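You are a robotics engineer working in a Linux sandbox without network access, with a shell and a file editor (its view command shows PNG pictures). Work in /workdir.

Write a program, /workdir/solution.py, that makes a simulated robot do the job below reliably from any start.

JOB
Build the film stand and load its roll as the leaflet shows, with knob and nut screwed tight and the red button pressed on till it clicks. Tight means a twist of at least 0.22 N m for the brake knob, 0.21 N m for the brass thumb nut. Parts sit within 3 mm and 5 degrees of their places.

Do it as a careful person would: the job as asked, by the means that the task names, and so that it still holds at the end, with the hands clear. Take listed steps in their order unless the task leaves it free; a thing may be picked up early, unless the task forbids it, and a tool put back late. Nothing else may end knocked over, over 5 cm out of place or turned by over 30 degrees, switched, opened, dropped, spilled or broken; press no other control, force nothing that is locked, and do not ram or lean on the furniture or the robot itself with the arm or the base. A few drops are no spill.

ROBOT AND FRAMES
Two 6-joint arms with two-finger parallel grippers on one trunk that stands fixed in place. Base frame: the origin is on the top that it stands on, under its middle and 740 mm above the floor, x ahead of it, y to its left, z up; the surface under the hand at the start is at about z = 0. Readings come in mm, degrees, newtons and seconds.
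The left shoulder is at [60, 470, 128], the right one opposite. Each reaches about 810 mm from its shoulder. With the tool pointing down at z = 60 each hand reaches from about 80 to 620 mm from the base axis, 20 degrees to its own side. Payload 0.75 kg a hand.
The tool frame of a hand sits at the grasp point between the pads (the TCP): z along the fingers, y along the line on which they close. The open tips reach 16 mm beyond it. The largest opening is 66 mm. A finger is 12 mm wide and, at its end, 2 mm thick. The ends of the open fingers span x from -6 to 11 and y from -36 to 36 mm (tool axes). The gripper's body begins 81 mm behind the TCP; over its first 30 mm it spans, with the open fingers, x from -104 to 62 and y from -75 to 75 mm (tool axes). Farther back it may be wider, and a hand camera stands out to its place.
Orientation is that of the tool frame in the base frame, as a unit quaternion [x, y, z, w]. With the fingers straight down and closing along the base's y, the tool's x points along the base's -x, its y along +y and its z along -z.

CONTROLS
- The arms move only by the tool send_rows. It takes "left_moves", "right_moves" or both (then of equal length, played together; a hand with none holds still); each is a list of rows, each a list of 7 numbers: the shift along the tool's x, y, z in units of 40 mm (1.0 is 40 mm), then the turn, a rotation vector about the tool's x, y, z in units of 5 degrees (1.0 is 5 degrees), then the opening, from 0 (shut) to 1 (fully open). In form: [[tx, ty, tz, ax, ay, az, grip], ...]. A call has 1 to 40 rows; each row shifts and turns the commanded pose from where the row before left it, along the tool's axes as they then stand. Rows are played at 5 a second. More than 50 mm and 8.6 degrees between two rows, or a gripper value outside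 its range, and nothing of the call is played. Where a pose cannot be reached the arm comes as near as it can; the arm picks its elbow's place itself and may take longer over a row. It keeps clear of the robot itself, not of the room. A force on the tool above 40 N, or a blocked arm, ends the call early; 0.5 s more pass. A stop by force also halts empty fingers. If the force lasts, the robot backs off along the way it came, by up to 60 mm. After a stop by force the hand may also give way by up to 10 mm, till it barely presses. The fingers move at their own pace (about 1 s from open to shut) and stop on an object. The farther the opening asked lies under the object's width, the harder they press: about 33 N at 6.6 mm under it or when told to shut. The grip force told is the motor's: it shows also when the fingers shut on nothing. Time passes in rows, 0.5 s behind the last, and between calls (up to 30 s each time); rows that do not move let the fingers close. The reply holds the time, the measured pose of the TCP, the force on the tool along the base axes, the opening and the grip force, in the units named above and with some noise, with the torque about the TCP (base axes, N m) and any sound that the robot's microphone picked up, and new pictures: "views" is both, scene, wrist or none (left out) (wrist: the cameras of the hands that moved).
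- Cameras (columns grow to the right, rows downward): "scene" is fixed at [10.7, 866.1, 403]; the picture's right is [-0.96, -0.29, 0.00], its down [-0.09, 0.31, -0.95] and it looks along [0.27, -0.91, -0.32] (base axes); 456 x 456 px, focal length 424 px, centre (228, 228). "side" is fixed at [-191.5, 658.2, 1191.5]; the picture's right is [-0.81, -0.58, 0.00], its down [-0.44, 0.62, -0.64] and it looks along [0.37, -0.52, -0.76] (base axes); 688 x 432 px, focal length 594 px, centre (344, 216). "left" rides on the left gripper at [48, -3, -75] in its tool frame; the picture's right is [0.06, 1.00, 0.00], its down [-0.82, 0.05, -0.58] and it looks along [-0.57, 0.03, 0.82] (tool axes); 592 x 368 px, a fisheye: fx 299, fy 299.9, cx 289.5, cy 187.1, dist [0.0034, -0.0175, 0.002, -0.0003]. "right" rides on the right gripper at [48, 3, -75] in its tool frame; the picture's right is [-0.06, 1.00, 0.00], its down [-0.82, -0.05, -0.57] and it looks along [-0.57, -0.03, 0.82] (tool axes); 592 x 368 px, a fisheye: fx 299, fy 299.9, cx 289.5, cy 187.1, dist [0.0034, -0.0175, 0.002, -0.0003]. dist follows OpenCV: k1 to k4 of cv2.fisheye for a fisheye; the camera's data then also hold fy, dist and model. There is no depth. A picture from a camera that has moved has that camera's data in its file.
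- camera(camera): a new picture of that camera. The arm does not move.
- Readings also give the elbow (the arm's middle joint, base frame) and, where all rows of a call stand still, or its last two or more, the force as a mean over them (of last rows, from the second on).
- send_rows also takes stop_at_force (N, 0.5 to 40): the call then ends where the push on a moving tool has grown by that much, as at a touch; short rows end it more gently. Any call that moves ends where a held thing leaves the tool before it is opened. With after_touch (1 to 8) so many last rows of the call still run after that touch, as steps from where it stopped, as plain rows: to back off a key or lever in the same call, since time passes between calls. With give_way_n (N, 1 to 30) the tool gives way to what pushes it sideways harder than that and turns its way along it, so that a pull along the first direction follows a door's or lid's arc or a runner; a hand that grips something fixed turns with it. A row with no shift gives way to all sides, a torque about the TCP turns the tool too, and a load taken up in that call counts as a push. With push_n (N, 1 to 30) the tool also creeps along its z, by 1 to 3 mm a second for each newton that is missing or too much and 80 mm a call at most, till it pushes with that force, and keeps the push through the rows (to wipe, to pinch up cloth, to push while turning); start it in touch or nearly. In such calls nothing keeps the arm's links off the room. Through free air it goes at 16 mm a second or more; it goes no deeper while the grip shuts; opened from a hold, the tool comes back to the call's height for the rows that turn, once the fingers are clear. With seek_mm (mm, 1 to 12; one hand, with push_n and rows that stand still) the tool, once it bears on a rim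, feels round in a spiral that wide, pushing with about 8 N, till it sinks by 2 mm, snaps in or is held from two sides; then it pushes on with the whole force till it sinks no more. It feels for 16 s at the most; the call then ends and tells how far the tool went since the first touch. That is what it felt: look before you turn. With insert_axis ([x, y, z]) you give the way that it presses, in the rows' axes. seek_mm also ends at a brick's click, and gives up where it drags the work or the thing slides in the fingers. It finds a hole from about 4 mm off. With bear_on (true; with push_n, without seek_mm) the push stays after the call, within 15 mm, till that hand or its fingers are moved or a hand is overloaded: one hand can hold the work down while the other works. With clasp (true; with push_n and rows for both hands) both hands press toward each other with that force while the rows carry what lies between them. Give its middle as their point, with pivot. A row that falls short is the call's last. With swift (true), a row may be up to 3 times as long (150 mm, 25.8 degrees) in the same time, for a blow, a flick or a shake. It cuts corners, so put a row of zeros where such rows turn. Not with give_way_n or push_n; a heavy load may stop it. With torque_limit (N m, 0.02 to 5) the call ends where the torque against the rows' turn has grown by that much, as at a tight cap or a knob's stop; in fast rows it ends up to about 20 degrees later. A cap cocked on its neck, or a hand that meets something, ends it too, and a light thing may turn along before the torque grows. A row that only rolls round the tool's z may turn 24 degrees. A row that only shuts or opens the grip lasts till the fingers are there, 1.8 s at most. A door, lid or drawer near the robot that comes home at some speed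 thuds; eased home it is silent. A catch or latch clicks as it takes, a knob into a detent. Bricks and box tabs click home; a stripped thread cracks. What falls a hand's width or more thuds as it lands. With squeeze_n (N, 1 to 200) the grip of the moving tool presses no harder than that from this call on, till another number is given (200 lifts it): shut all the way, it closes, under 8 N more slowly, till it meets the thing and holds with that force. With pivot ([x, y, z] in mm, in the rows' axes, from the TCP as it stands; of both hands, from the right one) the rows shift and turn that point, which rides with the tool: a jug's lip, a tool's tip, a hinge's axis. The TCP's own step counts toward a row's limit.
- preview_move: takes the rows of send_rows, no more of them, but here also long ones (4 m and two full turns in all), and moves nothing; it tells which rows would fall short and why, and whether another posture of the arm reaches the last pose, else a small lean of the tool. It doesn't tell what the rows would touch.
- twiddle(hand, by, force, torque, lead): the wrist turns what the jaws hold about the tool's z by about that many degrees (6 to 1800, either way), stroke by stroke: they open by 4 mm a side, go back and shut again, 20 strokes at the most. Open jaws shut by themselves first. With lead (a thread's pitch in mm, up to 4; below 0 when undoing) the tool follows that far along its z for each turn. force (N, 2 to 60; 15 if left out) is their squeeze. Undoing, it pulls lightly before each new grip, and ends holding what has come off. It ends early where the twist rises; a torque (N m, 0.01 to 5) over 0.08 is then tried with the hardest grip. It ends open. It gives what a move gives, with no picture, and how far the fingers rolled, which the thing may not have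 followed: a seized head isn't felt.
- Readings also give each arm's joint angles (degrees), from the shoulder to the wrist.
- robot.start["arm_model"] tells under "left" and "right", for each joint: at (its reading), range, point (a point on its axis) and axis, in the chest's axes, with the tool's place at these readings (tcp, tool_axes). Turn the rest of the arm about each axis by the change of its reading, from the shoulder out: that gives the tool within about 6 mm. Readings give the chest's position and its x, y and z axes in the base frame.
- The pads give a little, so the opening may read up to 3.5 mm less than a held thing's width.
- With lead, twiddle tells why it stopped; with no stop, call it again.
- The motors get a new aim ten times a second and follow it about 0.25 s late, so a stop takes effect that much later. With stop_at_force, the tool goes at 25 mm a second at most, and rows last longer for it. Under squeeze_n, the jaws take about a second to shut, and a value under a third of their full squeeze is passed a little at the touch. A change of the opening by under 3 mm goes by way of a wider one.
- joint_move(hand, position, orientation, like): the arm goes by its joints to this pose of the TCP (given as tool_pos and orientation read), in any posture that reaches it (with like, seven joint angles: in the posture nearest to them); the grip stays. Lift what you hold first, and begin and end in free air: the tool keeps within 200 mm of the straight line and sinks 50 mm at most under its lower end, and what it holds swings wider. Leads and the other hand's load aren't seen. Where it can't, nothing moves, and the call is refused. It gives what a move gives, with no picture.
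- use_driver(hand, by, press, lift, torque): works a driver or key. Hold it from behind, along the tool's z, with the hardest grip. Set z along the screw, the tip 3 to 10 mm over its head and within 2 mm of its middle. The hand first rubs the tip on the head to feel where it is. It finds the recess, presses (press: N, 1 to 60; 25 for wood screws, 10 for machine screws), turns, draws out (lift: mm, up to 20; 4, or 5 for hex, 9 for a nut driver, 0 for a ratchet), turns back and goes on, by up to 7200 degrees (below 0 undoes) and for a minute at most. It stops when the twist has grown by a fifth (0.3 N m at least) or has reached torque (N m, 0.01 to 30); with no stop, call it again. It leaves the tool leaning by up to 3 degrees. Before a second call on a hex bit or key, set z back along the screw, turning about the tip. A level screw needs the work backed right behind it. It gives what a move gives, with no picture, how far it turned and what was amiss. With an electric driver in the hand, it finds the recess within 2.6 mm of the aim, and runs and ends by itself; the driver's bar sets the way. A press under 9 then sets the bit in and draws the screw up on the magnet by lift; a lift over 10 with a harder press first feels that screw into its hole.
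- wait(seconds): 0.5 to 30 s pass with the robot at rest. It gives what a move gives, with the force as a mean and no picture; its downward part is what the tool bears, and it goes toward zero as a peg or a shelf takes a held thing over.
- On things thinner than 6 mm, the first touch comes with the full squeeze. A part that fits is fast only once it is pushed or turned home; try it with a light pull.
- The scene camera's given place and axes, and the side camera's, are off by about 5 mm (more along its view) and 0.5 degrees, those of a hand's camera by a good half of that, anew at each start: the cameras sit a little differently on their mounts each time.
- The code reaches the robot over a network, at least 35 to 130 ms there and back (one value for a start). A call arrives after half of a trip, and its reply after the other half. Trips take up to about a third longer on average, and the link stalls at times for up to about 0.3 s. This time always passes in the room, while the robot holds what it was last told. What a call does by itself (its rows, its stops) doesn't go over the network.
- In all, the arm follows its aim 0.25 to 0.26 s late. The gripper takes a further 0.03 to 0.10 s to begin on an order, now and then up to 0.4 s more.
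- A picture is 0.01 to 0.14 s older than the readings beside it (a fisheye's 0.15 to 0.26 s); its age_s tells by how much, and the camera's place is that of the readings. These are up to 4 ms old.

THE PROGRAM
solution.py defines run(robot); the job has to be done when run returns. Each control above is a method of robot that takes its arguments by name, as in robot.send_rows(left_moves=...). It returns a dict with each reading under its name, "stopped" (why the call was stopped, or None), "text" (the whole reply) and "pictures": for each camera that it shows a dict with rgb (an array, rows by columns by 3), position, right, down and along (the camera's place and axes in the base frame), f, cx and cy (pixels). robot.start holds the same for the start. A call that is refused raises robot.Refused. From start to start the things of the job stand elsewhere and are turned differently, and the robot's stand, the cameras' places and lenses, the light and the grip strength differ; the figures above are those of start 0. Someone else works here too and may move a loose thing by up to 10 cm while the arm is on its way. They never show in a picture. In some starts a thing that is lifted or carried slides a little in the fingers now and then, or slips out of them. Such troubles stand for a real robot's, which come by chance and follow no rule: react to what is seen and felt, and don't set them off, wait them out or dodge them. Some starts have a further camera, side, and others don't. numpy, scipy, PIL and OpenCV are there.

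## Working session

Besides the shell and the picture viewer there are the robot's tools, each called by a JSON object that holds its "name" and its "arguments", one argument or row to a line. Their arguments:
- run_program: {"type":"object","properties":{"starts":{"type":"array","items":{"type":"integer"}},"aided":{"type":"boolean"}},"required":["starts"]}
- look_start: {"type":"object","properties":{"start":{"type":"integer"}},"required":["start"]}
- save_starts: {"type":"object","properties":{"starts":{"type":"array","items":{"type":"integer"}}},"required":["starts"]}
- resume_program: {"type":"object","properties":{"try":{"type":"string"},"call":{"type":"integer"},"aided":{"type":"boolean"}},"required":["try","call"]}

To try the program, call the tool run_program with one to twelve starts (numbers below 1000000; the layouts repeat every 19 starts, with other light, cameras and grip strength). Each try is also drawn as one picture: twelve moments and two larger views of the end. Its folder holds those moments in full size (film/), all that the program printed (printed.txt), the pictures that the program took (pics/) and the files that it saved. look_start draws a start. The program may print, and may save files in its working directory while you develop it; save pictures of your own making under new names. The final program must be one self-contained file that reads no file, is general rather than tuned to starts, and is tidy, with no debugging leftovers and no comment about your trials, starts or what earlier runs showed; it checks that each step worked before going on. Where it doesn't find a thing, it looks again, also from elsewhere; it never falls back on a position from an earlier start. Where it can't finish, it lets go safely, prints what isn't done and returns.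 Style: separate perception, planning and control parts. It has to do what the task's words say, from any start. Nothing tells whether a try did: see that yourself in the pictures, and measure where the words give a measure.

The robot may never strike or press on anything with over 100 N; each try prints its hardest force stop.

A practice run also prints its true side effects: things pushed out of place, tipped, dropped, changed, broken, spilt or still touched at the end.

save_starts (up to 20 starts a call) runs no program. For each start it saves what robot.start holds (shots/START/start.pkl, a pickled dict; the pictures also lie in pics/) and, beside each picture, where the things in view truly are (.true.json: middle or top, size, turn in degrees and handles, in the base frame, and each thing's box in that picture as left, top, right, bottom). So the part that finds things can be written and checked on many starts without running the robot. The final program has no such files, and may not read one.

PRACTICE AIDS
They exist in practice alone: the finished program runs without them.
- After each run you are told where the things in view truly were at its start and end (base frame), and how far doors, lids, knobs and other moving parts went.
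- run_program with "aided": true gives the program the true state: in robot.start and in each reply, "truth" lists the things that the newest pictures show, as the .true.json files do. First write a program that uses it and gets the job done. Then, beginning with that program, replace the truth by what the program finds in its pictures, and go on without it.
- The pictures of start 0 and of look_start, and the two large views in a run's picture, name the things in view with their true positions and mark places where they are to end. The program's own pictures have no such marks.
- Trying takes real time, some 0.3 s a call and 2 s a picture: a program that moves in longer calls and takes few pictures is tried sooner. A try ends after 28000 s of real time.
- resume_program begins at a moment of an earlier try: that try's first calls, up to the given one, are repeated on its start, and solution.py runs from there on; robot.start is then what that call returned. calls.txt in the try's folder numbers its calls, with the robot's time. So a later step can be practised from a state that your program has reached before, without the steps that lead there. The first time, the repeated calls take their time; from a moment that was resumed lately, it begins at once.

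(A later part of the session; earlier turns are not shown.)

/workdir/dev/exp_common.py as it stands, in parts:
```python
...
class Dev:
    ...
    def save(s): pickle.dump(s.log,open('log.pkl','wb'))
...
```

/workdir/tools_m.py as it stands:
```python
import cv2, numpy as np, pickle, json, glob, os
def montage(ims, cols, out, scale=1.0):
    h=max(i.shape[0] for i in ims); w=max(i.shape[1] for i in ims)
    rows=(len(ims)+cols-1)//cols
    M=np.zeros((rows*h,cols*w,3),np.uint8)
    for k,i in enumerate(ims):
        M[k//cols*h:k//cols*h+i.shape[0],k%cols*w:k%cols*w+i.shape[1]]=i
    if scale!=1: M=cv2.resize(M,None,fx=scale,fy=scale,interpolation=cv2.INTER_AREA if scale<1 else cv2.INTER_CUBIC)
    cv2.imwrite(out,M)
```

{"name": "run_program", "arguments": {
  "starts": [38,39,40,41,42,43,44,45,46,47,48,49],
  "aided": false
}}

```text
start 38: the program ran to its end; ended at 1018 s after 549 calls; force stops 0; side effects: none; picture: runs/033_start38/film.png
truly, at the start (base frame, mm): brake disc middle [259.0, 97.0, 16.0], turned -36.0 degrees; lower core plug middle [469.0, 238.0, 24.0], turned -46.0 degrees; bundling film roll middle [513.0, -300.0, 52.0], turned 158.0 degrees; upper core plug middle [418.0, -349.0, 20.0], turned 176.0 degrees; collar middle [303.0, -213.0, 20.0], turned -107.0 degrees; guide roller middle [321.0, 328.0, 56.0], turned 98.0 degrees; bridge bar middle [156.0, -21.0, 5.0], turned -59.0 degrees; brake knob middle [445.0, 343.0, 13.0], turned -145.0 degrees; brass thumb nut middle [499.0, -150.0, 20.0], turned -167.0 degrees; film catch button middle [510.0, 322.0, 21.0], turned 16.0 degrees; film stand base middle [403.0, 0.0, 82.0], turned -90.0 degrees; film stand board middle [383.0, 0.0, 13.0], turned -90.0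 degrees; film stand leaflet middle [643.0, 0.0, 133.0], turned -90.0 degrees
truly, at the end (base frame, mm): brake disc middle [401.0, 43.0, 30.0], turned -33.0 degrees; lower core plug middle [401.0, 43.0, 45.0], turned -63.0 degrees; bundling film roll middle [400.0, 43.0, 82.0], turned 35.0 degrees; upper core plug middle [401.0, 43.0, 119.0], turned -45.0 degrees; collar middle [397.0, -36.0, 34.0], turned -92.0 degrees; guide roller middle [396.0, -37.0, 86.0], turned 97.0 degrees; bridge bar middle [398.0, 3.0, 137.0], turned -93.0 degrees; brake knob middle [401.0, 43.0, 153.0], turned -59.0 degrees; brass thumb nut middle [397.0, -37.0, 150.0], turned -165.0 degrees; film catch button middle [355.0, -69.0, 61.0], turned -17.0 degrees
The film stand is built and loaded.

start 39: the program ran to its end; ended at 942 s after 502 calls; force stops 0; side effects: none; picture: runs/033_start39/film.png
truly, at the start (base frame, mm): brake disc middle [275.0, 283.0, 15.0], turned -166.0 degrees; lower core plug middle [162.0, 137.0, 24.0], turned -20.0 degrees; bundling film roll middle [419.0, -307.0, 52.0], turned 92.0 degrees; upper core plug middle [96.0, -73.0, 13.0], turned -151.0 degrees; collar middle [346.0, -229.0, 20.0], turned 64.0 degrees; guide roller middle [375.0, 164.0, 56.0], turned -5.0 degrees; bridge bar middle [230.0, -216.0, 17.0], turned 148.0 degrees; brake knob middle [311.0, 148.0, 23.0], turned 49.0 degrees; brass thumb nut middle [91.0, -225.0, 8.0], turned -33.0 degrees; film catch button middle [414.0, 99.0, 21.0], turned 94.0 degrees; film stand base middle [303.0, -50.0, 82.0], turned -90.0 degrees; folded teal t-shirt middle [170.0, 720.0, 31.0], turned -89.0 degrees; film stand board middle [283.0, -50.0, 13.0],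 turned -90.0 degrees; folded teal t-shirt middle [173.0, 724.0, 10.0], turned -91.0 degrees
truly, at the end (base frame, mm): brake disc middle [303.0, -10.0, 30.0], turned 61.0 degrees; lower core plug middle [303.0, -10.0, 45.0], turned -4.0 degrees; bundling film roll middle [303.0, -10.0, 82.0], turned 109.0 degrees; upper core plug middle [303.0, -10.0, 119.0], turned 150.0 degrees; collar middle [303.0, -90.0, 34.0], turned 72.0 degrees; guide roller middle [303.0, -89.0, 86.0], turned -65.0 degrees; bridge bar middle [302.0, -50.0, 137.0], turned -90.0 degrees; brake knob middle [303.0, -10.0, 153.0], turned -37.0 degrees; brass thumb nut middle [303.0, -90.0, 150.0], turned -33.0 degrees; film catch button middle [263.0, -125.0, 61.0], turned 95.0 degrees; folded teal t-shirt middle [170.0, 720.0, 31.0], turned -89.0 degrees; folded teal t-shirt middle [173.0, 724.0, 10.0], turned -91.0 degrees
The film stand is built and loaded.

start 40: the program ran to its end; ended at 1013 s after 543 calls; force stops 0; side effects: none; picture: runs/033_start40/film.png
truly, at the start (base frame, mm): brake disc middle [417.0, 296.0, 11.0], turned 84.0 degrees; lower core plug middle [266.0, 169.0, 24.0], turned -131.0 degrees; bundling film roll middle [193.0, -57.0, 52.0], turned -32.0 degrees; upper core plug middle [228.0, -405.0, 20.0], turned 86.0 degrees; collar middle [255.0, -154.0, 20.0], turned 68.0 degrees; guide roller middle [386.0, -212.0, 56.0], turned -166.0 degrees; bridge bar middle [317.0, -353.0, 17.0], turned 81.0 degrees; brake knob middle [246.0, 86.0, 23.0], turned -109.0 degrees; brass thumb nut middle [139.0, 63.0, 8.0], turned 116.0 degrees; film catch button middle [224.0, 296.0, 9.0], turned -177.0 degrees; film stand base middle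 [353.0, -50.0, 82.0], turned -90.0 degrees; film stand board middle [333.0, -50.0, 13.0], turned -90.0 degrees; film stand leaflet middle [593.0, -50.0, 133.0], turned -90.0 degrees
truly, at the end (base frame, mm): brake disc middle [351.0, -11.0, 30.0], turned -65.0 degrees; lower core plug middle [351.0, -11.0, 45.0], turned -134.0 degrees; bundling film roll middle [351.0, -11.0, 82.0], turned -18.0 degrees; upper core plug middle [351.0, -11.0, 119.0], turned -178.0 degrees; collar middle [351.0, -90.0, 34.0], turned 72.0 degrees; guide roller middle [352.0, -91.0, 86.0], turned -152.0 degrees; bridge bar middle [351.0, -50.0, 137.0], turned 91.0 degrees; brake knob middle [351.0, -10.0, 153.0], turned 126.0 degrees; brass thumb nut middle [352.0, -90.0, 150.0], turned 125.0 degrees; film catch button middle [312.0, -126.0, 61.0], turned 64.0 degrees; folded teal t-shirt middle [220.0, 720.0, 31.0], turned -89.0 degrees
The film stand is built and loaded.

start 41: the program ran to its end; ended at 990 s after 534 calls; force stops 0; side effects: none; picture: runs/033_start41/film.png
truly, at the start (base frame, mm): brake disc middle [238.0, 55.0, 16.0], turned 147.0 degrees; lower core plug middle [496.0, 287.0, 20.0], turned 2.0 degrees; bundling film roll middle [263.0, -308.0, 52.0], turned -74.0 degrees; upper core plug middle [366.0, -172.0, 25.0], turned 99.0 degrees; collar middle [136.0, -102.0, 8.0], turned 2.0 degrees; guide roller middle [370.0, 210.0, 56.0], turned 121.0 degrees; bridge bar middle [144.0, -40.0, 12.0], turned 18.0 degrees; brake knob middle [219.0, 264.0, 23.0], turned -71.0 degrees; brass thumb nut middle [362.0, 137.0, 20.0], turned -173.0 degrees; film catch button middle [443.0, 55.0, 21.0], turned 36.0 degrees; film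 stand base middle [353.0, 0.0, 82.0], turned -90.0 degrees; film stand board middle [333.0, 0.0, 13.0], turned -90.0 degrees; film stand leaflet middle [593.0, 0.0, 133.0], turned -90.0 degrees
truly, at the end (base frame, mm): brake disc middle [353.0, 40.0, 30.0], turned -179.0 degrees; lower core plug middle [353.0, 40.0, 45.0], turned -29.0 degrees; bundling film roll middle [353.0, 40.0, 82.0], turned -89.0 degrees; upper core plug middle [353.0, 40.0, 119.0], turned 161.0 degrees; collar middle [353.0, -40.0, 34.0], turned -15.0 degrees; guide roller middle [353.0, -40.0, 86.0], turned 120.0 degrees; bridge bar middle [353.0, -1.0, 137.0], turned 91.0 degrees; brake knob middle [353.0, 40.0, 153.0], turned -163.0 degrees; brass thumb nut middle [353.0, -40.0, 150.0], turned -172.0 degrees; film catch button middle [313.0, -75.0, 61.0], turned -10.0 degrees; folded teal t-shirt middle [220.0, 770.0, 31.0], turned -89.0 degrees; folded teal t-shirt middle [223.0, 774.0, 10.0], turned -91.0 degrees
The film stand is built and loaded.

start 42: the program ran to its end; ended at 936 s after 523 calls; force stops 0; side effects: none; picture: runs/033_start42/film.png
truly, at the start (base frame, mm): brake disc middle [242.0, 119.0, 16.0], turned 18.0 degrees; lower core plug middle [540.0, 279.0, 21.0], turned 69.0 degrees; bundling film roll middle [519.0, -280.0, 52.0], turned -31.0 degrees; upper core plug middle [453.0, -164.0, 25.0], turned 82.0 degrees; collar middle [262.0, -277.0, 20.0], turned 142.0 degrees; guide roller middle [414.0, 130.0, 56.0], turned 124.0 degrees; bridge bar middle [417.0, 272.0, 17.0], turned -134.0 degrees; brake knob middle [358.0, 141.0, 23.0], turned -11.0 degrees; brass thumb nut middle [311.0, -241.0, 20.0], turned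 171.0 degrees; film catch button middle [197.0, 34.0, 9.0], turned 91.0 degrees; film stand base middle [403.0, 0.0, 82.0], turned -90.0 degrees; film stand board middle [383.0, 0.0, 13.0], turned -90.0 degrees; film stand leaflet middle [643.0, 0.0, 133.0], turned -90.0 degrees
truly, at the end (base frame, mm): brake disc middle [403.0, 40.0, 30.0], turned 30.0 degrees; lower core plug middle [402.0, 40.0, 45.0], turned 52.0 degrees; bundling film roll middle [402.0, 40.0, 82.0], turned -18.0 degrees; upper core plug middle [402.0, 40.0, 119.0], turned 68.0 degrees; collar middle [403.0, -40.0, 34.0], turned 105.0 degrees; guide roller middle [402.0, -40.0, 86.0], turned 153.0 degrees; bridge bar middle [402.0, 1.0, 137.0], turned 90.0 degrees; brake knob middle [403.0, 40.0, 153.0], turned -153.0 degrees; brass thumb nut middle [403.0, -40.0, 150.0], turned 123.0 degrees; film catch button middle [363.0, -75.0, 61.0], turned 60.0 degrees; folded teal t-shirt middle [270.0, 770.0, 31.0], turned -89.0 degrees; folded teal t-shirt middle [273.0, 774.0, 10.0], turned -91.0 degrees
The film stand is built and loaded.

start 43: the program ran to its end; ended at 969 s after 546 calls; force stops 0; side effects: none; picture: runs/033_start43/film.png
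truly, at the start (base frame, mm): brake disc middle [353.0, 235.0, 16.0], turned 178.0 degrees; lower core plug middle [230.0, 267.0, 24.0], turned -29.0 degrees; bundling film roll middle [216.0, -283.0, 52.0], turned 156.0 degrees; upper core plug middle [509.0, -261.0, 13.0], turned -139.0 degrees; collar middle [325.0, -326.0, 20.0], turned -118.0 degrees; guide roller middle [410.0, 356.0, 44.0], turned 24.0 degrees; bridge bar middle [204.0, 83.0, 17.0], turned -23.0 degrees; brake knob middle [387.0, 137.0, 23.0], turned -72.0 degrees; brass thumb nut middle [243.0, -212.0, 20.0], turned 165.0 degrees; film catch button middle [209.0, -60.0, 21.0], turned -167.0 degrees; film stand base middle [353.0, 0.0, 82.0], turned -90.0 degrees; film stand board middle [333.0, 0.0, 13.0], turned -90.0 degrees; film stand leaflet middle [598.0, 17.0, 133.0], turned -89.0 degrees
truly, at the end (base frame, mm): brake disc middle [352.0, 41.0, 30.0], turned -177.0 degrees; lower core plug middle [353.0, 41.0, 45.0], turned -50.0 degrees; bundling film roll middle [353.0, 40.0, 82.0], turned 126.0 degrees; upper core plug middle [353.0, 40.0, 119.0], turned -139.0 degrees; collar middle [353.0, -39.0, 34.0], turned -103.0 degrees; guide roller middle [353.0, -39.0, 86.0], turned -52.0 degrees; bridge bar middle [352.0, 1.0, 137.0], turned -90.0 degrees; brake knob middle [352.0, 41.0, 153.0], turned -178.0 degrees; brass thumb nut middle [353.0, -39.0, 150.0], turned 164.0 degrees; film catch button middle [313.0, -74.0, 61.0], turned 163.0 degrees; folded teal t-shirt middle [220.0, 770.0, 31.0], turned -89.0 degrees; folded teal t-shirt middle [223.0, 774.0, 10.0], turned -91.0 degrees
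The film stand is built and loaded.

start 44: the program ran to its end; ended at 990 s after 542 calls; force stops 0; side effects: none; picture: runs/033_start44/film.png
truly, at the start (base frame, mm): brake disc middle [240.0, 273.0, 16.0], turned 66.0 degrees; lower core plug middle [430.0, 281.0, 24.0], turned -63.0 degrees; bundling film roll middle [143.0, -93.0, 52.0], turned -7.0 degrees; upper core plug middle [111.0, -327.0, 13.0], turned 154.0 degrees; collar middle [120.0, -219.0, 8.0], turned -151.0 degrees; guide roller middle [150.0, 276.0, 56.0], turned -14.0 degrees; bridge bar middle [126.0, 69.0, 16.0], turned -151.0 degrees; brake knob middle [301.0, 352.0, 11.0], turned -86.0 degrees; brass thumb nut middle [405.0, -96.0, 20.0], turned 155.0 degrees; film catch button middle [166.0, 209.0, 21.0], turned 76.0 degrees; film stand base middle [303.0, 0.0, 82.0], turned -90.0 degrees; film stand board middle [283.0, 0.0, 13.0], turned -90.0 degrees; film stand leaflet middle [551.0, -14.0, 133.0], turned -90.0 degrees
truly, at the end (base frame, mm): brake disc middle [304.0, 41.0, 30.0], turned 12.0 degrees; lower core plug middle [303.0, 41.0, 45.0], turned -106.0 degrees; bundling film roll middle [303.0, 41.0, 82.0], turned 8.0 degrees; upper core plug middle [303.0, 41.0, 119.0], turned -90.0 degrees; collar middle [303.0, -40.0, 34.0], turned -91.0 degrees; guide roller middle [303.0, -40.0, 86.0], turned 2.0 degrees; bridge bar middle [304.0, 2.0, 137.0], turned -90.0 degrees; brake knob middle [303.0, 41.0, 153.0], turned -52.0 degrees; brass thumb nut middle [303.0, -39.0, 150.0], turned 139.0 degrees; film catch button middle [263.0, -74.0, 61.0], turned 91.0 degrees; folded teal t-shirt middle [170.0, 770.0, 31.0], turned -89.0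 degrees; folded teal t-shirt middle [173.0, 774.0, 10.0], turned -91.0 degrees
The film stand is built and loaded.

start 45: the program ran to its end; ended at 987 s after 547 calls; force stops 0; side effects: none; picture: runs/033_start45/film.png
truly, at the start (base frame, mm): brake disc middle [261.0, -147.0, 16.0], turned -109.0 degrees; lower core plug middle [542.0, 316.0, 21.0], turned -58.0 degrees; bundling film roll middle [452.0, -153.0, 52.0], turned 85.0 degrees; upper core plug middle [264.0, -30.0, 25.0], turned 52.0 degrees; collar middle [236.0, -231.0, 20.0], turned -141.0 degrees; guide roller middle [315.0, 119.0, 56.0], turned -99.0 degrees; bridge bar middle [459.0, -289.0, 17.0], turned 137.0 degrees; brake knob middle [399.0, 343.0, 13.0], turned 138.0 degrees; brass thumb nut middle [265.0, -362.0, 8.0], turned -45.0 degrees; film catch button middle [271.0, 108.0, 21.0], turned -13.0 degrees; folded teal t-shirt middle [270.0, 770.0, 31.0], turned -89.0 degrees; folded teal t-shirt middle [273.0, 774.0, 10.0], turned -91.0 degrees
truly, at the end (base frame, mm): brake disc middle [403.0, 40.0, 30.0], turned -94.0 degrees; lower core plug middle [403.0, 40.0, 45.0], turned -106.0 degrees; bundling film roll middle [403.0, 39.0, 82.0], turned 26.0 degrees; upper core plug middle [403.0, 40.0, 119.0], turned 83.0 degrees; collar middle [404.0, -39.0, 34.0], turned -89.0 degrees; guide roller middle [403.0, -39.0, 86.0], turned -98.0 degrees; bridge bar middle [403.0, 0.0, 137.0], turned -90.0 degrees; brake knob middle [403.0, 40.0, 153.0], turned -106.0 degrees; brass thumb nut middle [403.0, -40.0, 150.0], turned -101.0 degrees; film catch button middle [363.0, -75.0, 61.0], turned -25.0 degrees; folded teal t-shirt middle [270.0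, 770.0, 31.0], turned -89.0 degrees
The film stand is built and loaded.

start 46: the program ran to its end; ended at 1027 s after 579 calls; force stops 0; side effects: none; picture: runs/033_start46/film.png
truly, at the start (base frame, mm): brake disc middle [155.0, -91.0, 4.0], turned 92.0 degrees; lower core plug middle [377.0, 369.0, 12.0], turned -96.0 degrees; bundling film roll middle [238.0, -175.0, 52.0], turned -71.0 degrees; upper core plug middle [285.0, -272.0, 25.0], turned 106.0 degrees; collar middle [141.0, -191.0, 8.0], turned 2.0 degrees; guide roller middle [377.0, 166.0, 56.0], turned -64.0 degrees; bridge bar middle [171.0, 157.0, 14.0], turned 117.0 degrees; brake knob middle [193.0, 293.0, 23.0], turned -34.0 degrees; brass thumb nut middle [172.0, 15.0, 10.0], turned 165.0 degrees; film catch button middle [442.0, -31.0, 21.0], turned -61.0 degrees; film stand base middle [353.0, 0.0, 82.0], turned -90.0 degrees; film stand board middle [333.0, 0.0, 13.0], turned -90.0 degrees; film stand leaflet middle [593.0, 0.0, 133.0], turned -90.0 degrees
truly, at the end (base frame, mm): brake disc middle [353.0, 40.0, 30.0], turned 65.0 degrees; lower core plug middle [353.0, 40.0, 45.0], turned -139.0 degrees; bundling film roll middle [353.0, 39.0, 82.0], turned -85.0 degrees; upper core plug middle [352.0, 40.0, 119.0], turned 77.0 degrees; collar middle [353.0, -40.0, 34.0], turned 43.0 degrees; guide roller middle [353.0, -39.0, 86.0], turned -64.0 degrees; bridge bar middle [352.0, 0.0, 137.0], turned 90.0 degrees; brake knob middle [353.0, 40.0, 153.0], turned -121.0 degrees; brass thumb nut middle [353.0, -40.0, 150.0], turned -173.0 degrees; film catch button middle [313.0, -75.0, 61.0], turned -106.0 degrees; folded teal t-shirt middle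 [220.0, 770.0, 31.0], turned -89.0 degrees; folded teal t-shirt middle [223.0, 774.0, 10.0], turned -91.0 degrees
The film stand is built and loaded.

start 47: the program ran to its end; ended at 953 s after 539 calls; force stops 0; side effects: none; picture: runs/033_start47/film.png
truly, at the start (base frame, mm): brake disc middle [220.0, 46.0, 16.0], turned -71.0 degrees; lower core plug middle [247.0, 342.0, 20.0], turned -128.0 degrees; bundling film roll middle [448.0, -247.0, 52.0], turned -77.0 degrees; upper core plug middle [361.0, -319.0, 25.0], turned 22.0 degrees; collar middle [442.0, -36.0, 20.0], turned 154.0 degrees; guide roller middle [141.0, 83.0, 44.0], turned 99.0 degrees; bridge bar middle [186.0, -98.0, 17.0], turned -17.0 degrees; brake knob middle [223.0, 244.0, 23.0], turned 99.0 degrees; brass thumb nut middle [205.0, -321.0, 20.0], turned -109.0 degrees; film catch button middle [273.0, 158.0, 21.0], turned -17.0 degrees; film stand base middle [353.0, 0.0, 82.0], turned -90.0 degrees; film stand board middle [333.0, 0.0, 13.0], turned -90.0 degrees; film stand leaflet middle [593.0, 0.0, 133.0], turned -90.0 degrees
truly, at the end (base frame, mm): brake disc middle [353.0, 40.0, 30.0], turned -80.0 degrees; lower core plug middle [353.0, 40.0, 45.0], turned -87.0 degrees; bundling film roll middle [353.0, 40.0, 82.0], turned -31.0 degrees; upper core plug middle [352.0, 40.0, 119.0], turned 9.0 degrees; collar middle [353.0, -40.0, 34.0], turned 127.0 degrees; guide roller middle [353.0, -40.0, 86.0], turned 71.0 degrees; bridge bar middle [353.0, 0.0, 137.0], turned -89.0 degrees; brake knob middle [353.0, 40.0, 153.0], turned -16.0 degrees; brass thumb nut middle [353.0, -40.0, 150.0], turned -89.0 degrees; film catch button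 middle [313.0, -75.0, 61.0], turned -76.0 degrees; folded teal t-shirt middle [220.0, 770.0, 31.0], turned -89.0 degrees; folded teal t-shirt middle [223.0, 774.0, 10.0], turned -91.0 degrees
The film stand is built and loaded.

start 48: the program ran to its end; ended at 969 s after 550 calls; force stops 0; side effects: none; picture: runs/033_start48/film.png
truly, at the start (base frame, mm): brake disc middle [226.0, -82.0, 16.0], turned -36.0 degrees; lower core plug middle [173.0, 94.0, 21.0], turned 50.0 degrees; bundling film roll middle [515.0, -295.0, 46.0], turned -103.0 degrees; upper core plug middle [160.0, -238.0, 13.0], turned -164.0 degrees; collar middle [308.0, -273.0, 20.0], turned -19.0 degrees; guide roller middle [458.0, -64.0, 56.0], turned -30.0 degrees; bridge bar middle [218.0, -342.0, 13.0], turned -170.0 degrees; brake knob middle [369.0, 351.0, 14.0], turned 121.0 degrees; brass thumb nut middle [320.0, -133.0, 20.0], turned 97.0 degrees; film catch button middle [356.0, 239.0, 21.0], turned -13.0 degrees; folded teal t-shirt middle [220.0, 770.0, 31.0], turned -89.0 degrees; folded teal t-shirt middle [223.0, 774.0, 10.0], turned -91.0 degrees
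truly, at the end (base frame, mm): brake disc middle [353.0, 40.0, 30.0], turned -14.0 degrees; lower core plug middle [353.0, 40.0, 45.0], turned 150.0 degrees; bundling film roll middle [354.0, 40.0, 82.0], turned 7.0 degrees; upper core plug middle [353.0, 40.0, 119.0], turned 135.0 degrees; collar middle [353.0, -39.0, 34.0], turned -7.0 degrees; guide roller middle [353.0, -39.0, 86.0], turned -30.0 degrees; bridge bar middle [352.0, 1.0, 137.0], turned -90.0 degrees; brake knob middle [353.0, 40.0, 153.0], turned 28.0 degrees; brass thumb nut middle [353.0, -40.0, 150.0], turned 60.0 degrees; film catch button middle [313.0, -75.0, 61.0], turned -149.0 degrees; folded teal t-shirt middle [220.0, 770.0, 31.0], turned -89.0 degrees; folded teal t-shirt middle [223.0, 774.0, 10.0], turned -91.0 degrees
The film stand is built and loaded.

start 49: the program ran to its end; ended at 981 s after 535 calls; force stops 0; side effects: none; picture: runs/033_start49/film.png
truly, at the start (base frame, mm): brake disc middle [104.0, 85.0, 4.0], turned 53.0 degrees; lower core plug middle [155.0, 305.0, 24.0], turned 82.0 degrees; bundling film roll middle [283.0, -403.0, 28.0], turned -8.0 degrees; upper core plug middle [159.0, -288.0, 25.0], turned -138.0 degrees; collar middle [410.0, -198.0, 20.0], turned 25.0 degrees; guide roller middle [396.0, 51.0, 56.0], turned 24.0 degrees; bridge bar middle [123.0, -100.0, 14.0], turned 109.0 degrees; brake knob middle [255.0, 297.0, 23.0], turned -56.0 degrees; brass thumb nut middle [357.0, -132.0, 20.0], turned -109.0 degrees; film catch button middle [217.0, 185.0, 21.0], turned -109.0 degrees; folded teal t-shirt middle [170.0, 770.0, 31.0], turned -89.0 degrees
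truly, at the end (base frame, mm): brake disc middle [303.0, 40.0, 30.0], turned -34.0 degrees; lower core plug middle [303.0, 40.0, 45.0], turned 78.0 degrees; bundling film roll middle [304.0, 40.0, 82.0], turned -147.0 degrees; upper core plug middle [303.0, 40.0, 119.0], turned 146.0 degrees; collar middle [302.0, -40.0, 34.0], turned -11.0 degrees; guide roller middle [303.0, -40.0, 86.0], turned 69.0 degrees; bridge bar middle [302.0, 0.0, 137.0], turned 90.0 degrees; brake knob middle [303.0, 40.0, 153.0], turned 178.0 degrees; brass thumb nut middle [303.0, -40.0, 150.0], turned 13.0 degrees; film catch button middle [263.0, -75.0, 61.0], turned -167.0 degrees; folded teal t-shirt middle [170.0, 770.0, 31.0], turned -89.0 degrees; folded teal t-shirt middle [173.0, 774.0, 10.0], turned -91.0 degrees
The film stand is built and loaded.
```

```bash
cd /workdir && ls runs/033_start38 && ls runs/033_start38/film | head -20 && cat runs/033_start*/printed.txt | sort | uniq -c && tail -60 runs/033_start38/calls.txt | cut -c1-200
```

```text
calls.txt
film
film.png
pics
printed.txt
solution.py
00_0s.png
01_28s.png
02_92s.png
03_121s.png
04_155s.png
05_234s.png
06_301s.png
07_437s.png
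08_547s.png
09_675s.png
10_938s.png
11_1018s.png
     12 The film stand is built and loaded.
490 923.2 s joint_move
491 925.0 s send_rows
492 926.0 s send_rows
493 929.5 s send_rows
494 930.5 s wait
495 930.6 s camera
496 932.3 s send_rows
497 933.9 s send_rows
498 935.4 s send_rows
499 936.4 s send_rows
500 937.7 s send_rows
501 940.8 s send_rows
502 941.5 s joint_move
503 942.5 s send_rows
504 943.8 s send_rows
505 945.2 s send_rows
506 946.0 s joint_move
507 947.8 s send_rows
508 948.7 s send_rows
509 949.7 s wait
510 949.8 s camera
511 960.9 s send_rows
512 964.5 s send_rows
513 965.5 s wait
514 965.5 s camera
515 967.1 s send_rows
516 968.5 s send_rows
517 969.8 s send_rows
518 971.4 s send_rows
519 972.9 s send_rows
520 978.9 s send_rows
521 980.0 s wait
522 980.0 s camera
523 981.7 s send_rows
524 983.2 s send_rows
525 984.8 s send_rows
526 986.3 s send_rows
527 987.9 s send_rows
528 989.4 s send_rows
529 991.4 s send_rows
530 992.3 s send_rows
531 993.4 s wait
532 993.4 s camera
533 994.3 s joint_move
534 995.5 s send_rows
535 997.7 s send_rows
536 998.7 s wait
537 998.8 s camera
538 1000.5 s send_rows
539 1002.0 s send_rows
540 1004.0 s send_rows
541 1004.9 s send_rows
542 1005.9 s wait
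543 1006.0 s camera
544 1007.1 s send_rows
545 1009.2 s send_rows
546 1010.4 s send_rows
547 1011.4 s wait
548 1011.5 s camera
549 1017.5 s send_rows
```

View /workdir/runs/033_start38/film.png

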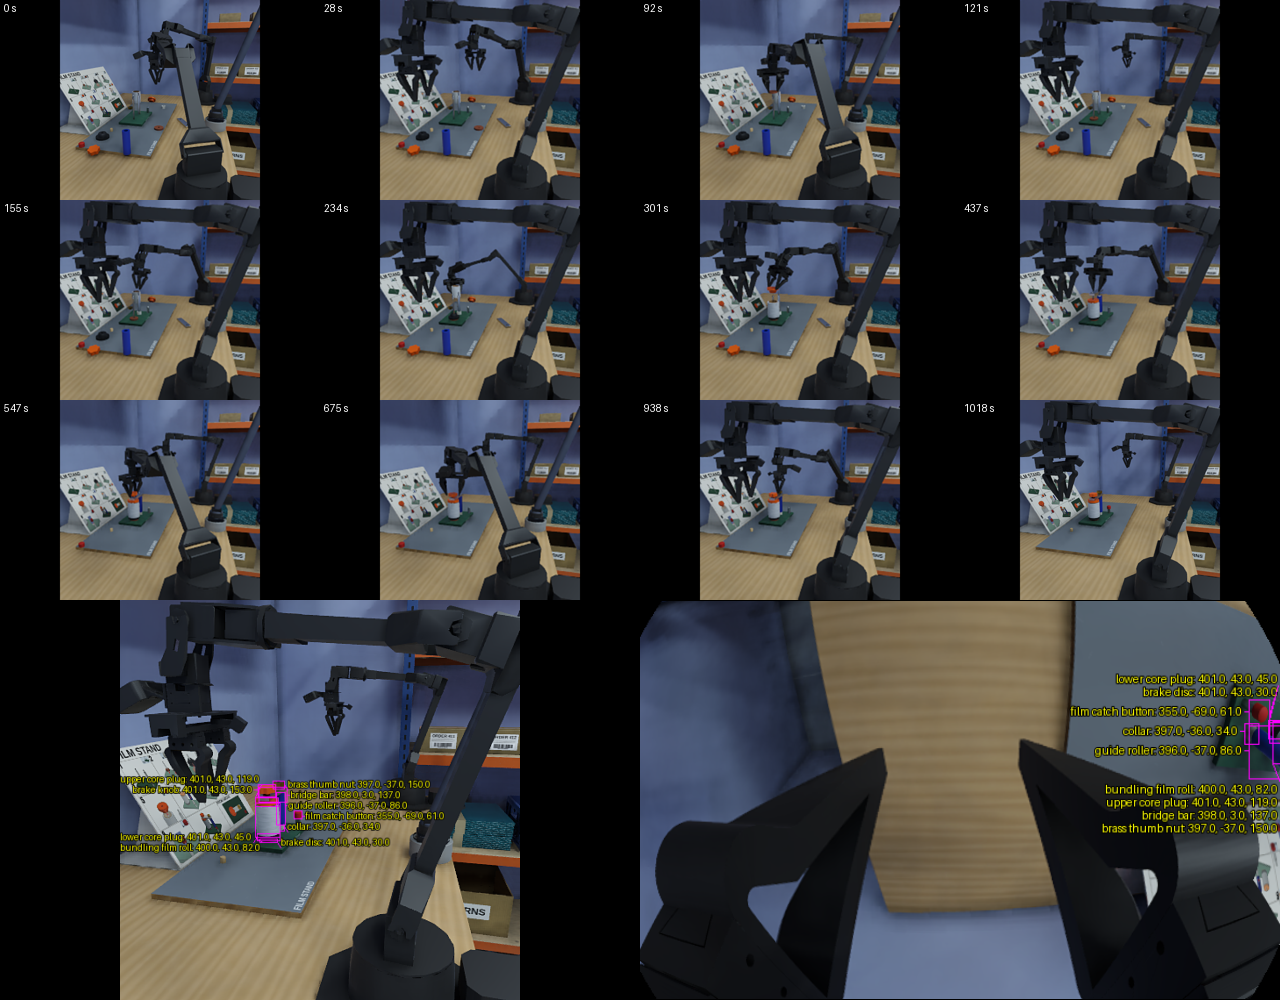

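```bash
cd /workdir && cat dev/fromrun.py; cat dev/off.py | head -60; ls runs/033_start38/pics | wc -l; ls runs/033_start38/pics | tail -30; cat runs/033_start38/pics/$(ls runs/033_start38/pics | grep json | tail -1)
```

```text
exec(open('dev/off.py').read())
def survey_shots(run,start,vision,count=10):
    """shots of an un-harnessed run, from its pictures' json files"""
    out=[]
    for f in sorted(glob.glob(f'runs/{run}/pics/*_left.json')+glob.glob(f'runs/{run}/pics/*_right.json')):
        if os.path.basename(f).startswith('000'): continue
        side='left' if 'left' in os.path.basename(f) else 'right';j=json.load(open(f))
        cam=pose(j['position'],Rotation.from_matrix(np.transpose([j['right'],j['down'],j['along']])).as_matrix())
        mount=HandCamera(side,start).mount
        out.append(Shot(side,cv2.imread(f[:-5]+'.png')[...,::-1].copy(),vision.arms[side].inverse(cam@invert(mount)),66.0))
        if len(out)==count: break
    return out
import sys,pickle,json,glob,time,os,io,zlib; sys.path[:0]=['.']
from tools_m import montage
for _f in sorted(glob.glob('/workdir/src/*.py')): exec(compile(open(_f).read(),_f,'exec'))
np.set_printoptions(precision=2,suppress=True,linewidth=170)
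def log_of(run):
    f=open(f'runs/{run}/log.pkl','rb');out=[]
    while True:
        try: out.append(pickle.load(f))
        except EOFError: return out
class U_(pickle.Unpickler):
    def persistent_load(s,k):
        return {'part':lambda:next(p for p in PARTS if p.name==k[1]),'robot':lambda:None,'cls':lambda:globals()[k[1]]}[k[0]]()
def cp(run,n): return U_(io.BytesIO(zlib.decompress(open('runs/%s/cp_%d.z'%(run,n),'rb').read()))).load()
def draw(view,bodies,centre=None,size=70,zoom=5,gamma=1):
    im=view.rgb[...,::-1].copy()
    if gamma!=1: im=(255*(im/255.)**gamma).astype(np.uint8)
    u0=np.zeros(2)
    if centre is not None:
        u0=view.pixels(np.array(centre,float)).round()-size//2;M=np.float32([[zoom,0,-zoom*u0[0]+(zoom-1)/2],[0,zoom,-zoom*u0[1]+(zoom-1)/2]])
        im=cv2.warpAffine(im,M,(size*zoom,size*zoom),flags=cv2.INTER_CUBIC)
    else: zoom=1
    for b in bodies:
        e=b.outline(view.eye);e=e[view.shows(view.pixels(e.points))]
        for q,s in zip(view.pixels(e.points),e.silhouette): cv2.circle(im,tuple(np.clip((q-u0)*zoom+(zoom-1)/2,-9,9999).round().astype(int).tolist()),1 if zoom>1 else 0,(0,255,255) if s else (255,0,255),-1)
    return cv2.rotate(im,cv2.ROTATE_180)
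def shot_at(job,log,n):
    name,kw,r=log[n];assert name=='camera',name;side=kw['camera'];read=r if 'clock' in r else log[n-1][2]
    return Shot(side,r['pictures'][side]['rgb'],job.vision.arms[side].joints_of(read),read[side+'_width'])
138
444_right.json
444_right.png
457_right.json
457_right.png
472_right.json
472_right.png
485_right.json
485_right.png
500_right.json
500_right.png
513_right.json
513_right.png
530_right.json
530_right.png
542_right.json
542_right.png
558_right.json
558_right.png
562_left.json
562_left.png
570_left.json
570_left.png
581_left.json
581_left.png
586_left.json
586_left.png
592_left.json
592_left.png
597_left.json
597_left.png
{"position": [288.6, -44.7, 138.0], "right": [0.2873, 0.9577, -0.014], "down": [0.508, -0.14, 0.8498], "along": [0.812, -0.2513, -0.5268], "f": 299.0, "cx": 289.5, "cy": 187.1, "fy": 299.9, "dist": [0.0034, -0.0175, 0.002, -0.0003], "model": "fisheye", "age_s": 0.198}
```

```bash
cd /workdir && cat > tmp/z1.py <<'EOF'
import glob,sys
from PIL import Image, ImageDraw
run=sys.argv[1]
ims=[]
for d in sorted(glob.glob(f'runs/{run}_start*')):
    p=sorted(glob.glob(d+'/pics/*.png'))[-1]
    im=Image.open(p).convert('RGB').resize((444,276)); ImageDraw.Draw(im).text((5,5),d+' '+p.split('/')[-1],fill='yellow'); ims.append(im)
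W=Image.new('RGB',(444*3,276*((len(ims)+2)//3)))
for i,im in enumerate(ims): W.paste(im,(444*(i%3),276*(i//3)))
W.save('tmp/ends.png')
ims=[]
for d in sorted(glob.glob(f'runs/{run}_start*')):
    p=sorted(glob.glob(d+'/film/*.png'))[-1]
    im=Image.open(p).convert('RGB').resize((340,340)); ImageDraw.Draw(im).text((5,5),d,fill='yellow'); ims.append(im)
W=Image.new('RGB',(340*4,340*((len(ims)+3)//4)))
for i,im in enumerate(ims): W.paste(im,(340*(i%4),340*(i//4)))
W.save('tmp/ends2.png')
EOF
python3 tmp/z1.py 033
```

```text
(no output)
```

View /workdir/tmp/ends2.png

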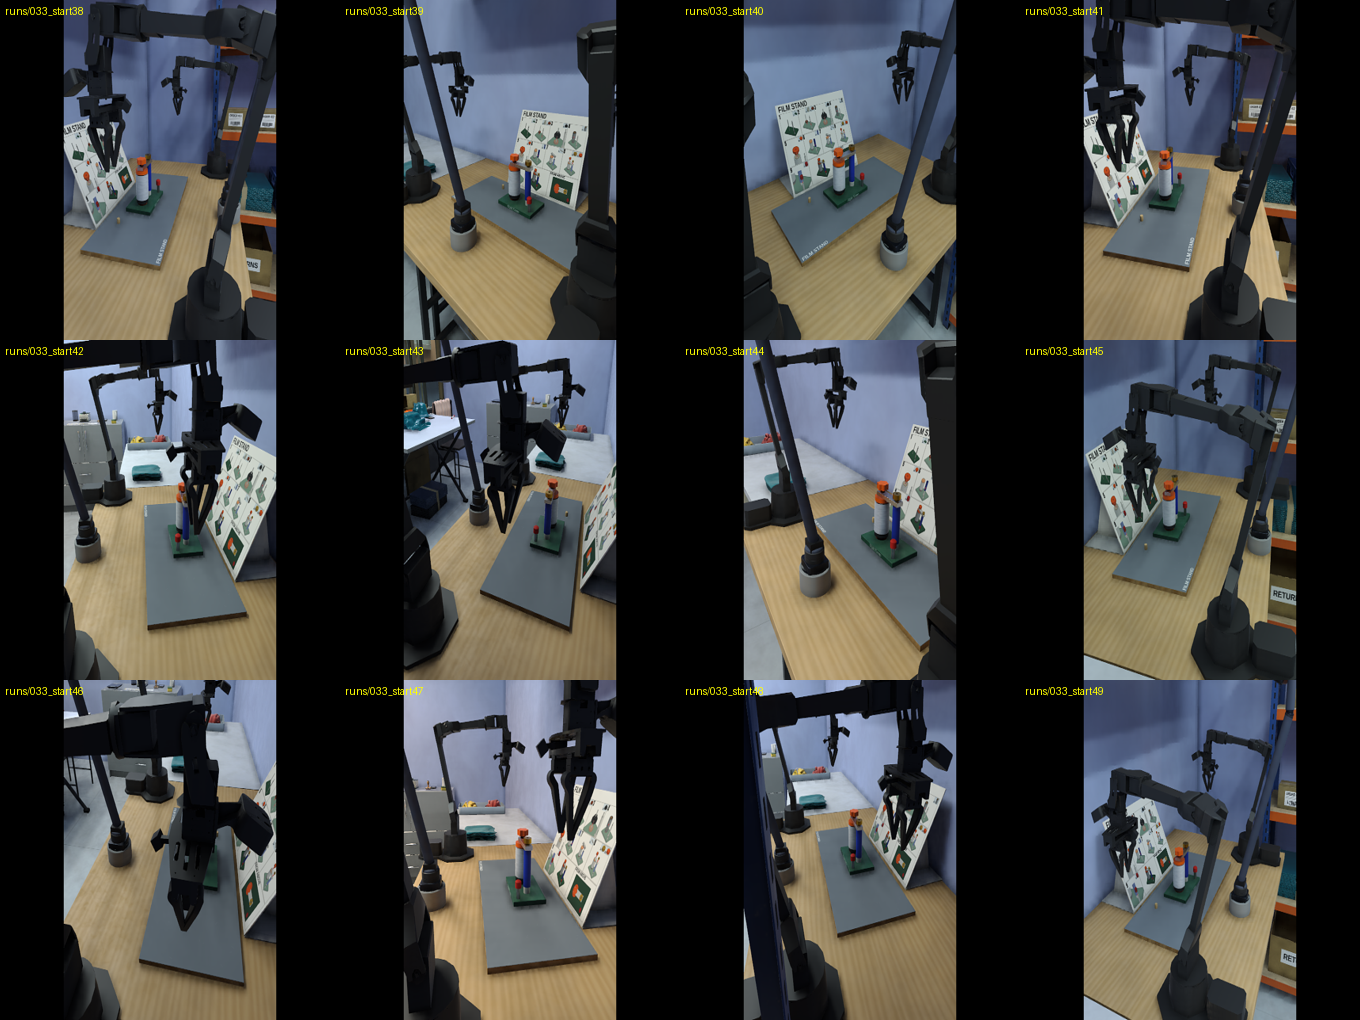

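View /workdir/tmp/ends.png

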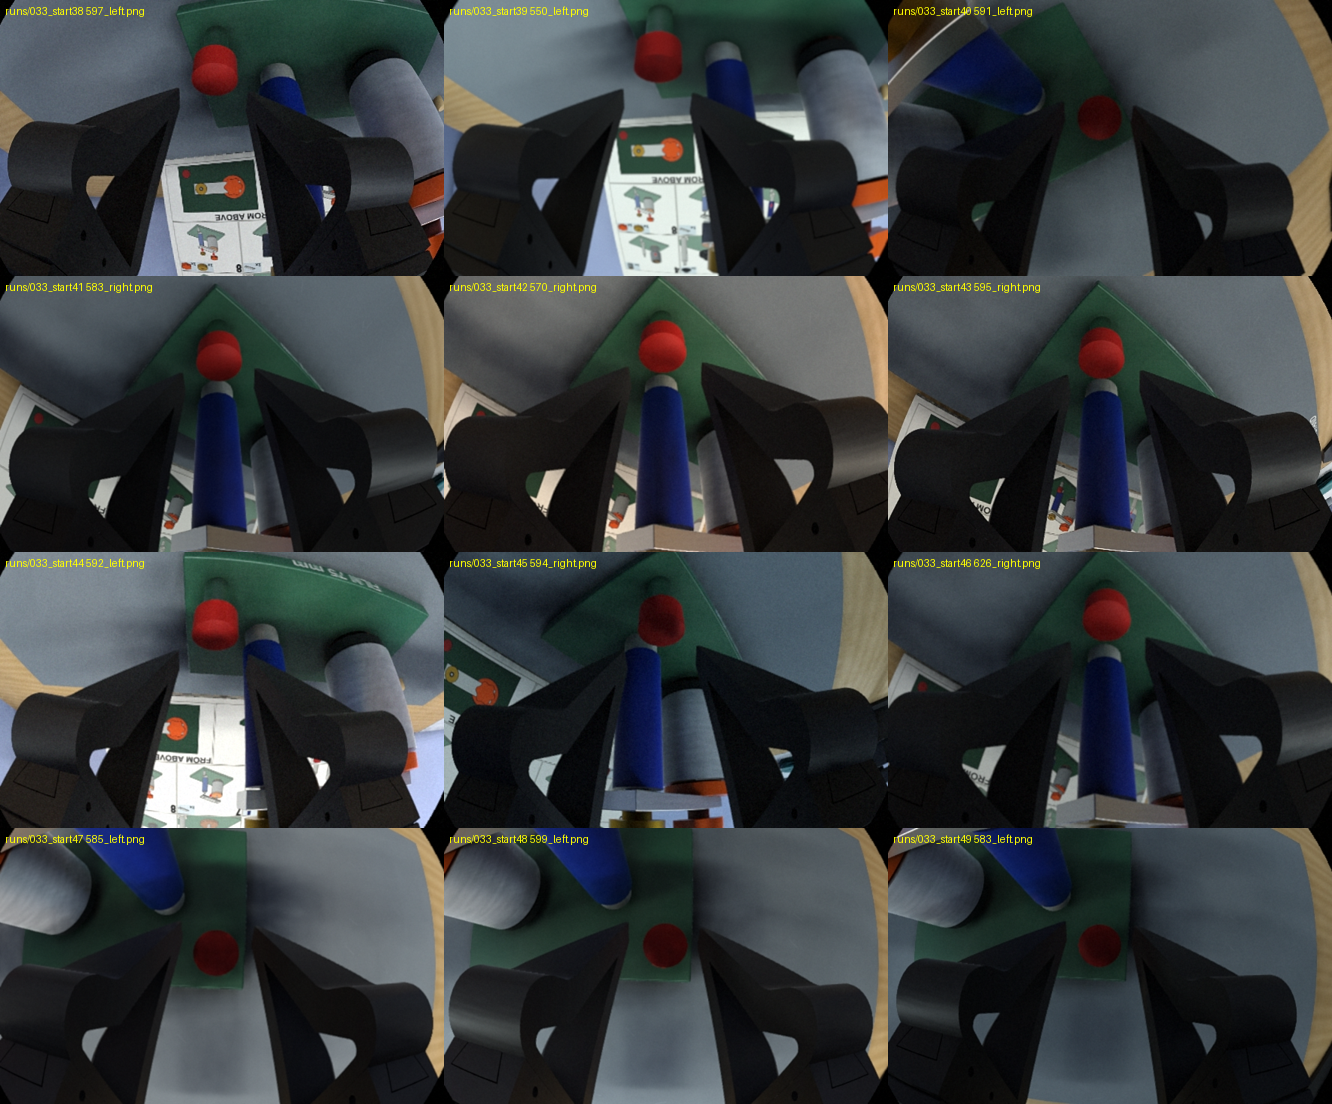

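```bash
cd /workdir && cat > tmp/z2.py <<'EOF'
import glob,sys,cv2,numpy as np
fs=sorted(glob.glob('runs/033_start38/film/*.png'))
im=cv2.imread(fs[0]);print(im.shape)
h,w=im.shape[:2]
tiles=[]
for f in fs:
    im=cv2.imread(f); c=im[int(h*.48):int(h*.66),int(w*.34):int(w*.50)]
    c=cv2.resize(c,(340,int(340*c.shape[0]/c.shape[1])),interpolation=cv2.INTER_CUBIC)
    c=(255*(c/255.)**0.7).astype(np.uint8)
    for x in range(0,340,40): cv2.line(c,(x,0),(x,999),(0,255,255),1)
    cv2.putText(c,f.split('/')[-1],(5,15),0,.5,(0,255,255)); tiles.append(c)
cv2.imwrite('tmp/z2.png',np.vstack([np.hstack(tiles[i:i+4]) for i in (0,4,8)]))
EOF
python3 tmp/z2.py; cat dev/harness.py 2>/dev/null | head -80; ls dev
```

```text
(400, 640, 3)
import pickle,io,time,traceback,os,zlib
np.set_printoptions(precision=1,suppress=True,linewidth=190)
TN={'film roll':'bundling film roll','red button':'film catch button'}
def tname(p): return TN.get(p.name,p.name)
LOG=open('trace.txt','w')
def say(*a): print(*a,file=LOG,flush=True)
class Spy:
    def __init__(s,robot): s._r=robot;s.start=robot.start;s.Refused=robot.Refused;s.n=0;s.truth={};s.f=open('log.pkl','wb');s.put('start',{},robot.start)
    def put(s,*e): pickle.dump(e,s.f);s.f.flush()
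    def __getattr__(s,name):
        def f(**kw):
            r=getattr(s._r,name)(**kw);s.n+=1;s.put(name,kw,r)
            for t in r.get('truth') or []: s.truth[t['name']]=t
            if r.get('stopped') or r.get('heard'): say('   [%d %s stopped: %s heard: %s]'%(s.n,name,r['stopped'],r.get('heard')))
            return r
        return f
class P_(pickle.Pickler):
    def persistent_id(s,o):
        if isinstance(o,Part): return ('part',o.name)
        if isinstance(o,Spy): return ('robot',)
        if isinstance(o,type) and globals().get(o.__name__) is o and o.__module__==Part.__module__: return ('cls',o.__name__)
    def reducer_override(s,o):
        if not isinstance(o,type) and type(o).__module__==Part.__module__ and not isinstance(o,(Part,Spy)) and hasattr(o,'__dict__'):
            import copyreg
            return (copyreg._reconstructor,(type(o),object,None),{k:v for k,v in o.__dict__.items() if k!='_free_round'})
        return NotImplemented
class U_(pickle.Unpickler):
    def persistent_load(s,k):
        return {'part':lambda:next(p for p in PARTS if p.name==k[1]),'robot':lambda:s.robot,'cls':lambda:globals()[k[1]]}[k[0]]()
def checkpoint(job,tag=''):
    n=job.link.robot.n;b=io.BytesIO();keep=[(c.lens,c.lens.sight) for c in job.vision.cameras.values()]
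    for l,_ in keep: l.sight=None
    P_(b).dump(job);open('cp_%d.z'%n,'wb').write(zlib.compress(b.getvalue(),1))
    for l,v in keep: l.sight=v
    say('CP',n,tag,'t',job.link.reading['clock'],'cpu %.0f'%time.process_time(),time.strftime('%H:%M:%S'))
def restore(spy,run,n):
    u=U_(io.BytesIO(zlib.decompress(open('/workdir/runs/%s/cp_%d.z'%(run,n),'rb').read())));u.robot=spy;job=u.load();spy.n=n
    if 'clock' in spy.start: job.link.reading=spy.start
    JOB[0]=job;return job
def truth_of(part):
    t=JOB[0].link.robot.truth.get(tname(part));return t and (t['centre'],t['tilt'],t['yaw'])
def note(r): return [l for l in r['text'].splitlines() if not l.startswith(('left','right','chest','clock'))]
JOB=[None]
def N(): return 'n%d'%JOB[0].link.robot.n if JOB[0] else ''
def trace(cls,name,show,before=None):
    raw=cls[name] if isinstance(cls,dict) else cls.__dict__[name];f=raw.__func__ if isinstance(raw,staticmethod) else raw
    def g(*a,**k):
        if before: before(*a,**k)
        r=f(*a,**k);t=show(r,*a,**k) if show else None
        if t is not None: say('  ',name,N(),t)
        return r
    if isinstance(cls,dict): cls[name]=g
    else: setattr(cls,name,staticmethod(g) if isinstance(raw,staticmethod) else g)
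def off(hand): return hand.held[:3,3]-apply(JOB[0].scene.stand,hand.load.part.place)
def F(hand): return np.array(hand.link.reading[hand.side+'_wrist_force'])
def where_(p,sc): return '%s %s t%.0f'%(p.name,p.middle(sc.loose[p]),angle_between(sc.loose[p][:3,2],UP)) if p in sc.loose else p.name+' MISSING'
def hold_(l): return 'b%.0f h%.0f'%(np.degrees(np.arctan2(l.pose[0,2],-l.pose[2,2])),apply(invert(l.pose),PAD_MIDDLE)[2])
trace(Job,'__init__',None,lambda s,r:JOB.__setitem__(0,s))
trace(Hand,'settle',lambda r,s,*a,**k:'miss %s'%r)
trace(Hand,'seek',lambda r,s,*a,**k:'%s %s'%(off(s),note(r)[:1]))
trace(Hand,'twist_on',lambda r,s,a:'%.2f q6 %.0f w %.1f at %s Fz %.0f'%(r,s.joints[5],s.width,s.tool[:3,3]-JOB[0].scene.stand[:3,3],F(s)[2]))
trace(Job,'get_past',lambda r,h,g,z:'%s off %s fit %.1f F %s'%(r,off(h),z,F(h)))
trace(Job,'set_on',lambda r,s,h,g,t:'%s off %s tilt %.1f F %s'%(r,off(h),angle_between(h.held[:3,2],UP),F(h)))
trace(Hand,'bear_down',lambda r,s,f:None if f==12 else '%d z %.1f F %s'%(f,s.tool[2,3],F(s)))
trace(Handler,'release',None,lambda h:say('   release',N(),off(h),F(h)))
trace(Handler,'grip',lambda r,s,p:'w %.1f/%.1f miss %s'%(r.width,p.load.width,r.tool[:3,3]-p.tool[:3,3]))
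trace(Handler,'close_in',lambda r,s,p,plan:'%s %s true %s'%('ok' if r else 'REPLAN',where_(p,s.scene),truth_of(p)),lambda s,p,plan:say('   plan',plan.side,hold_(plan.load),'c%.1f'%plan.cost,'' if plan.stopover is None else 'STOP %s'%plan.stopover[:3,3]))
trace(globals(),'fit_load',lambda r,l,v,t,sc:'%.2f %s moved %s true %s'%(r[1],hold_(r[0]),difference(l.pose,r[0].pose),truth_of(l.part)))
trace(globals(),'find_on_rod',lambda r,p,v,sc:'%s true %s'%(None if r is None else r[[0,1,2,5]],truth_of(p)))
trace(globals(),'find_pushed_stand',lambda r,v,sc,h:None if r is None else 'STAND MOVED %s'%difference(sc.board,r))
trace(Hand,'set_opening',lambda r,s,o:'w %.1f at %s'%(s.width,s.tool[:3,3]-JOB[0].scene.stand[:3,3]) if o==0 and s.tool[2,3]>150 else None)
trace(globals(),'find_parts',lambda r,ps,v,sc:'; '.join(where_(p,sc) for p in ps))
for step_ in ('advance','move_aside'): trace(Job,step_,None,lambda s,p,step_=step_:checkpoint(s,step_+' '+p.name))
trace(Job,'recover',None,lambda s:say('RECOVER',N(),traceback.format_exc().splitlines()[-1]))
real_run=run
def run(robot):
    spy=Spy(robot)
    try: experiment(spy) if 'experiment' in globals() else real_run(spy)
    except Exception: print(traceback.format_exc()[-1200:]);say(traceback.format_exc())
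    import resource;say('END',N(),'cpu %.0f'%time.process_time(),'MB',resource.getrusage(0).ru_maxrss//1024,time.strftime('%H:%M:%S'))
cam.py
ds.py
e1.py
e2.py
e3.py
e4.py
e5.py
exp_common.py
fit0.py
fromrun.py
harness.py
harvest.py
kin.py
layouts.py
lib.py
none.py
off.py
x_slide.py
```

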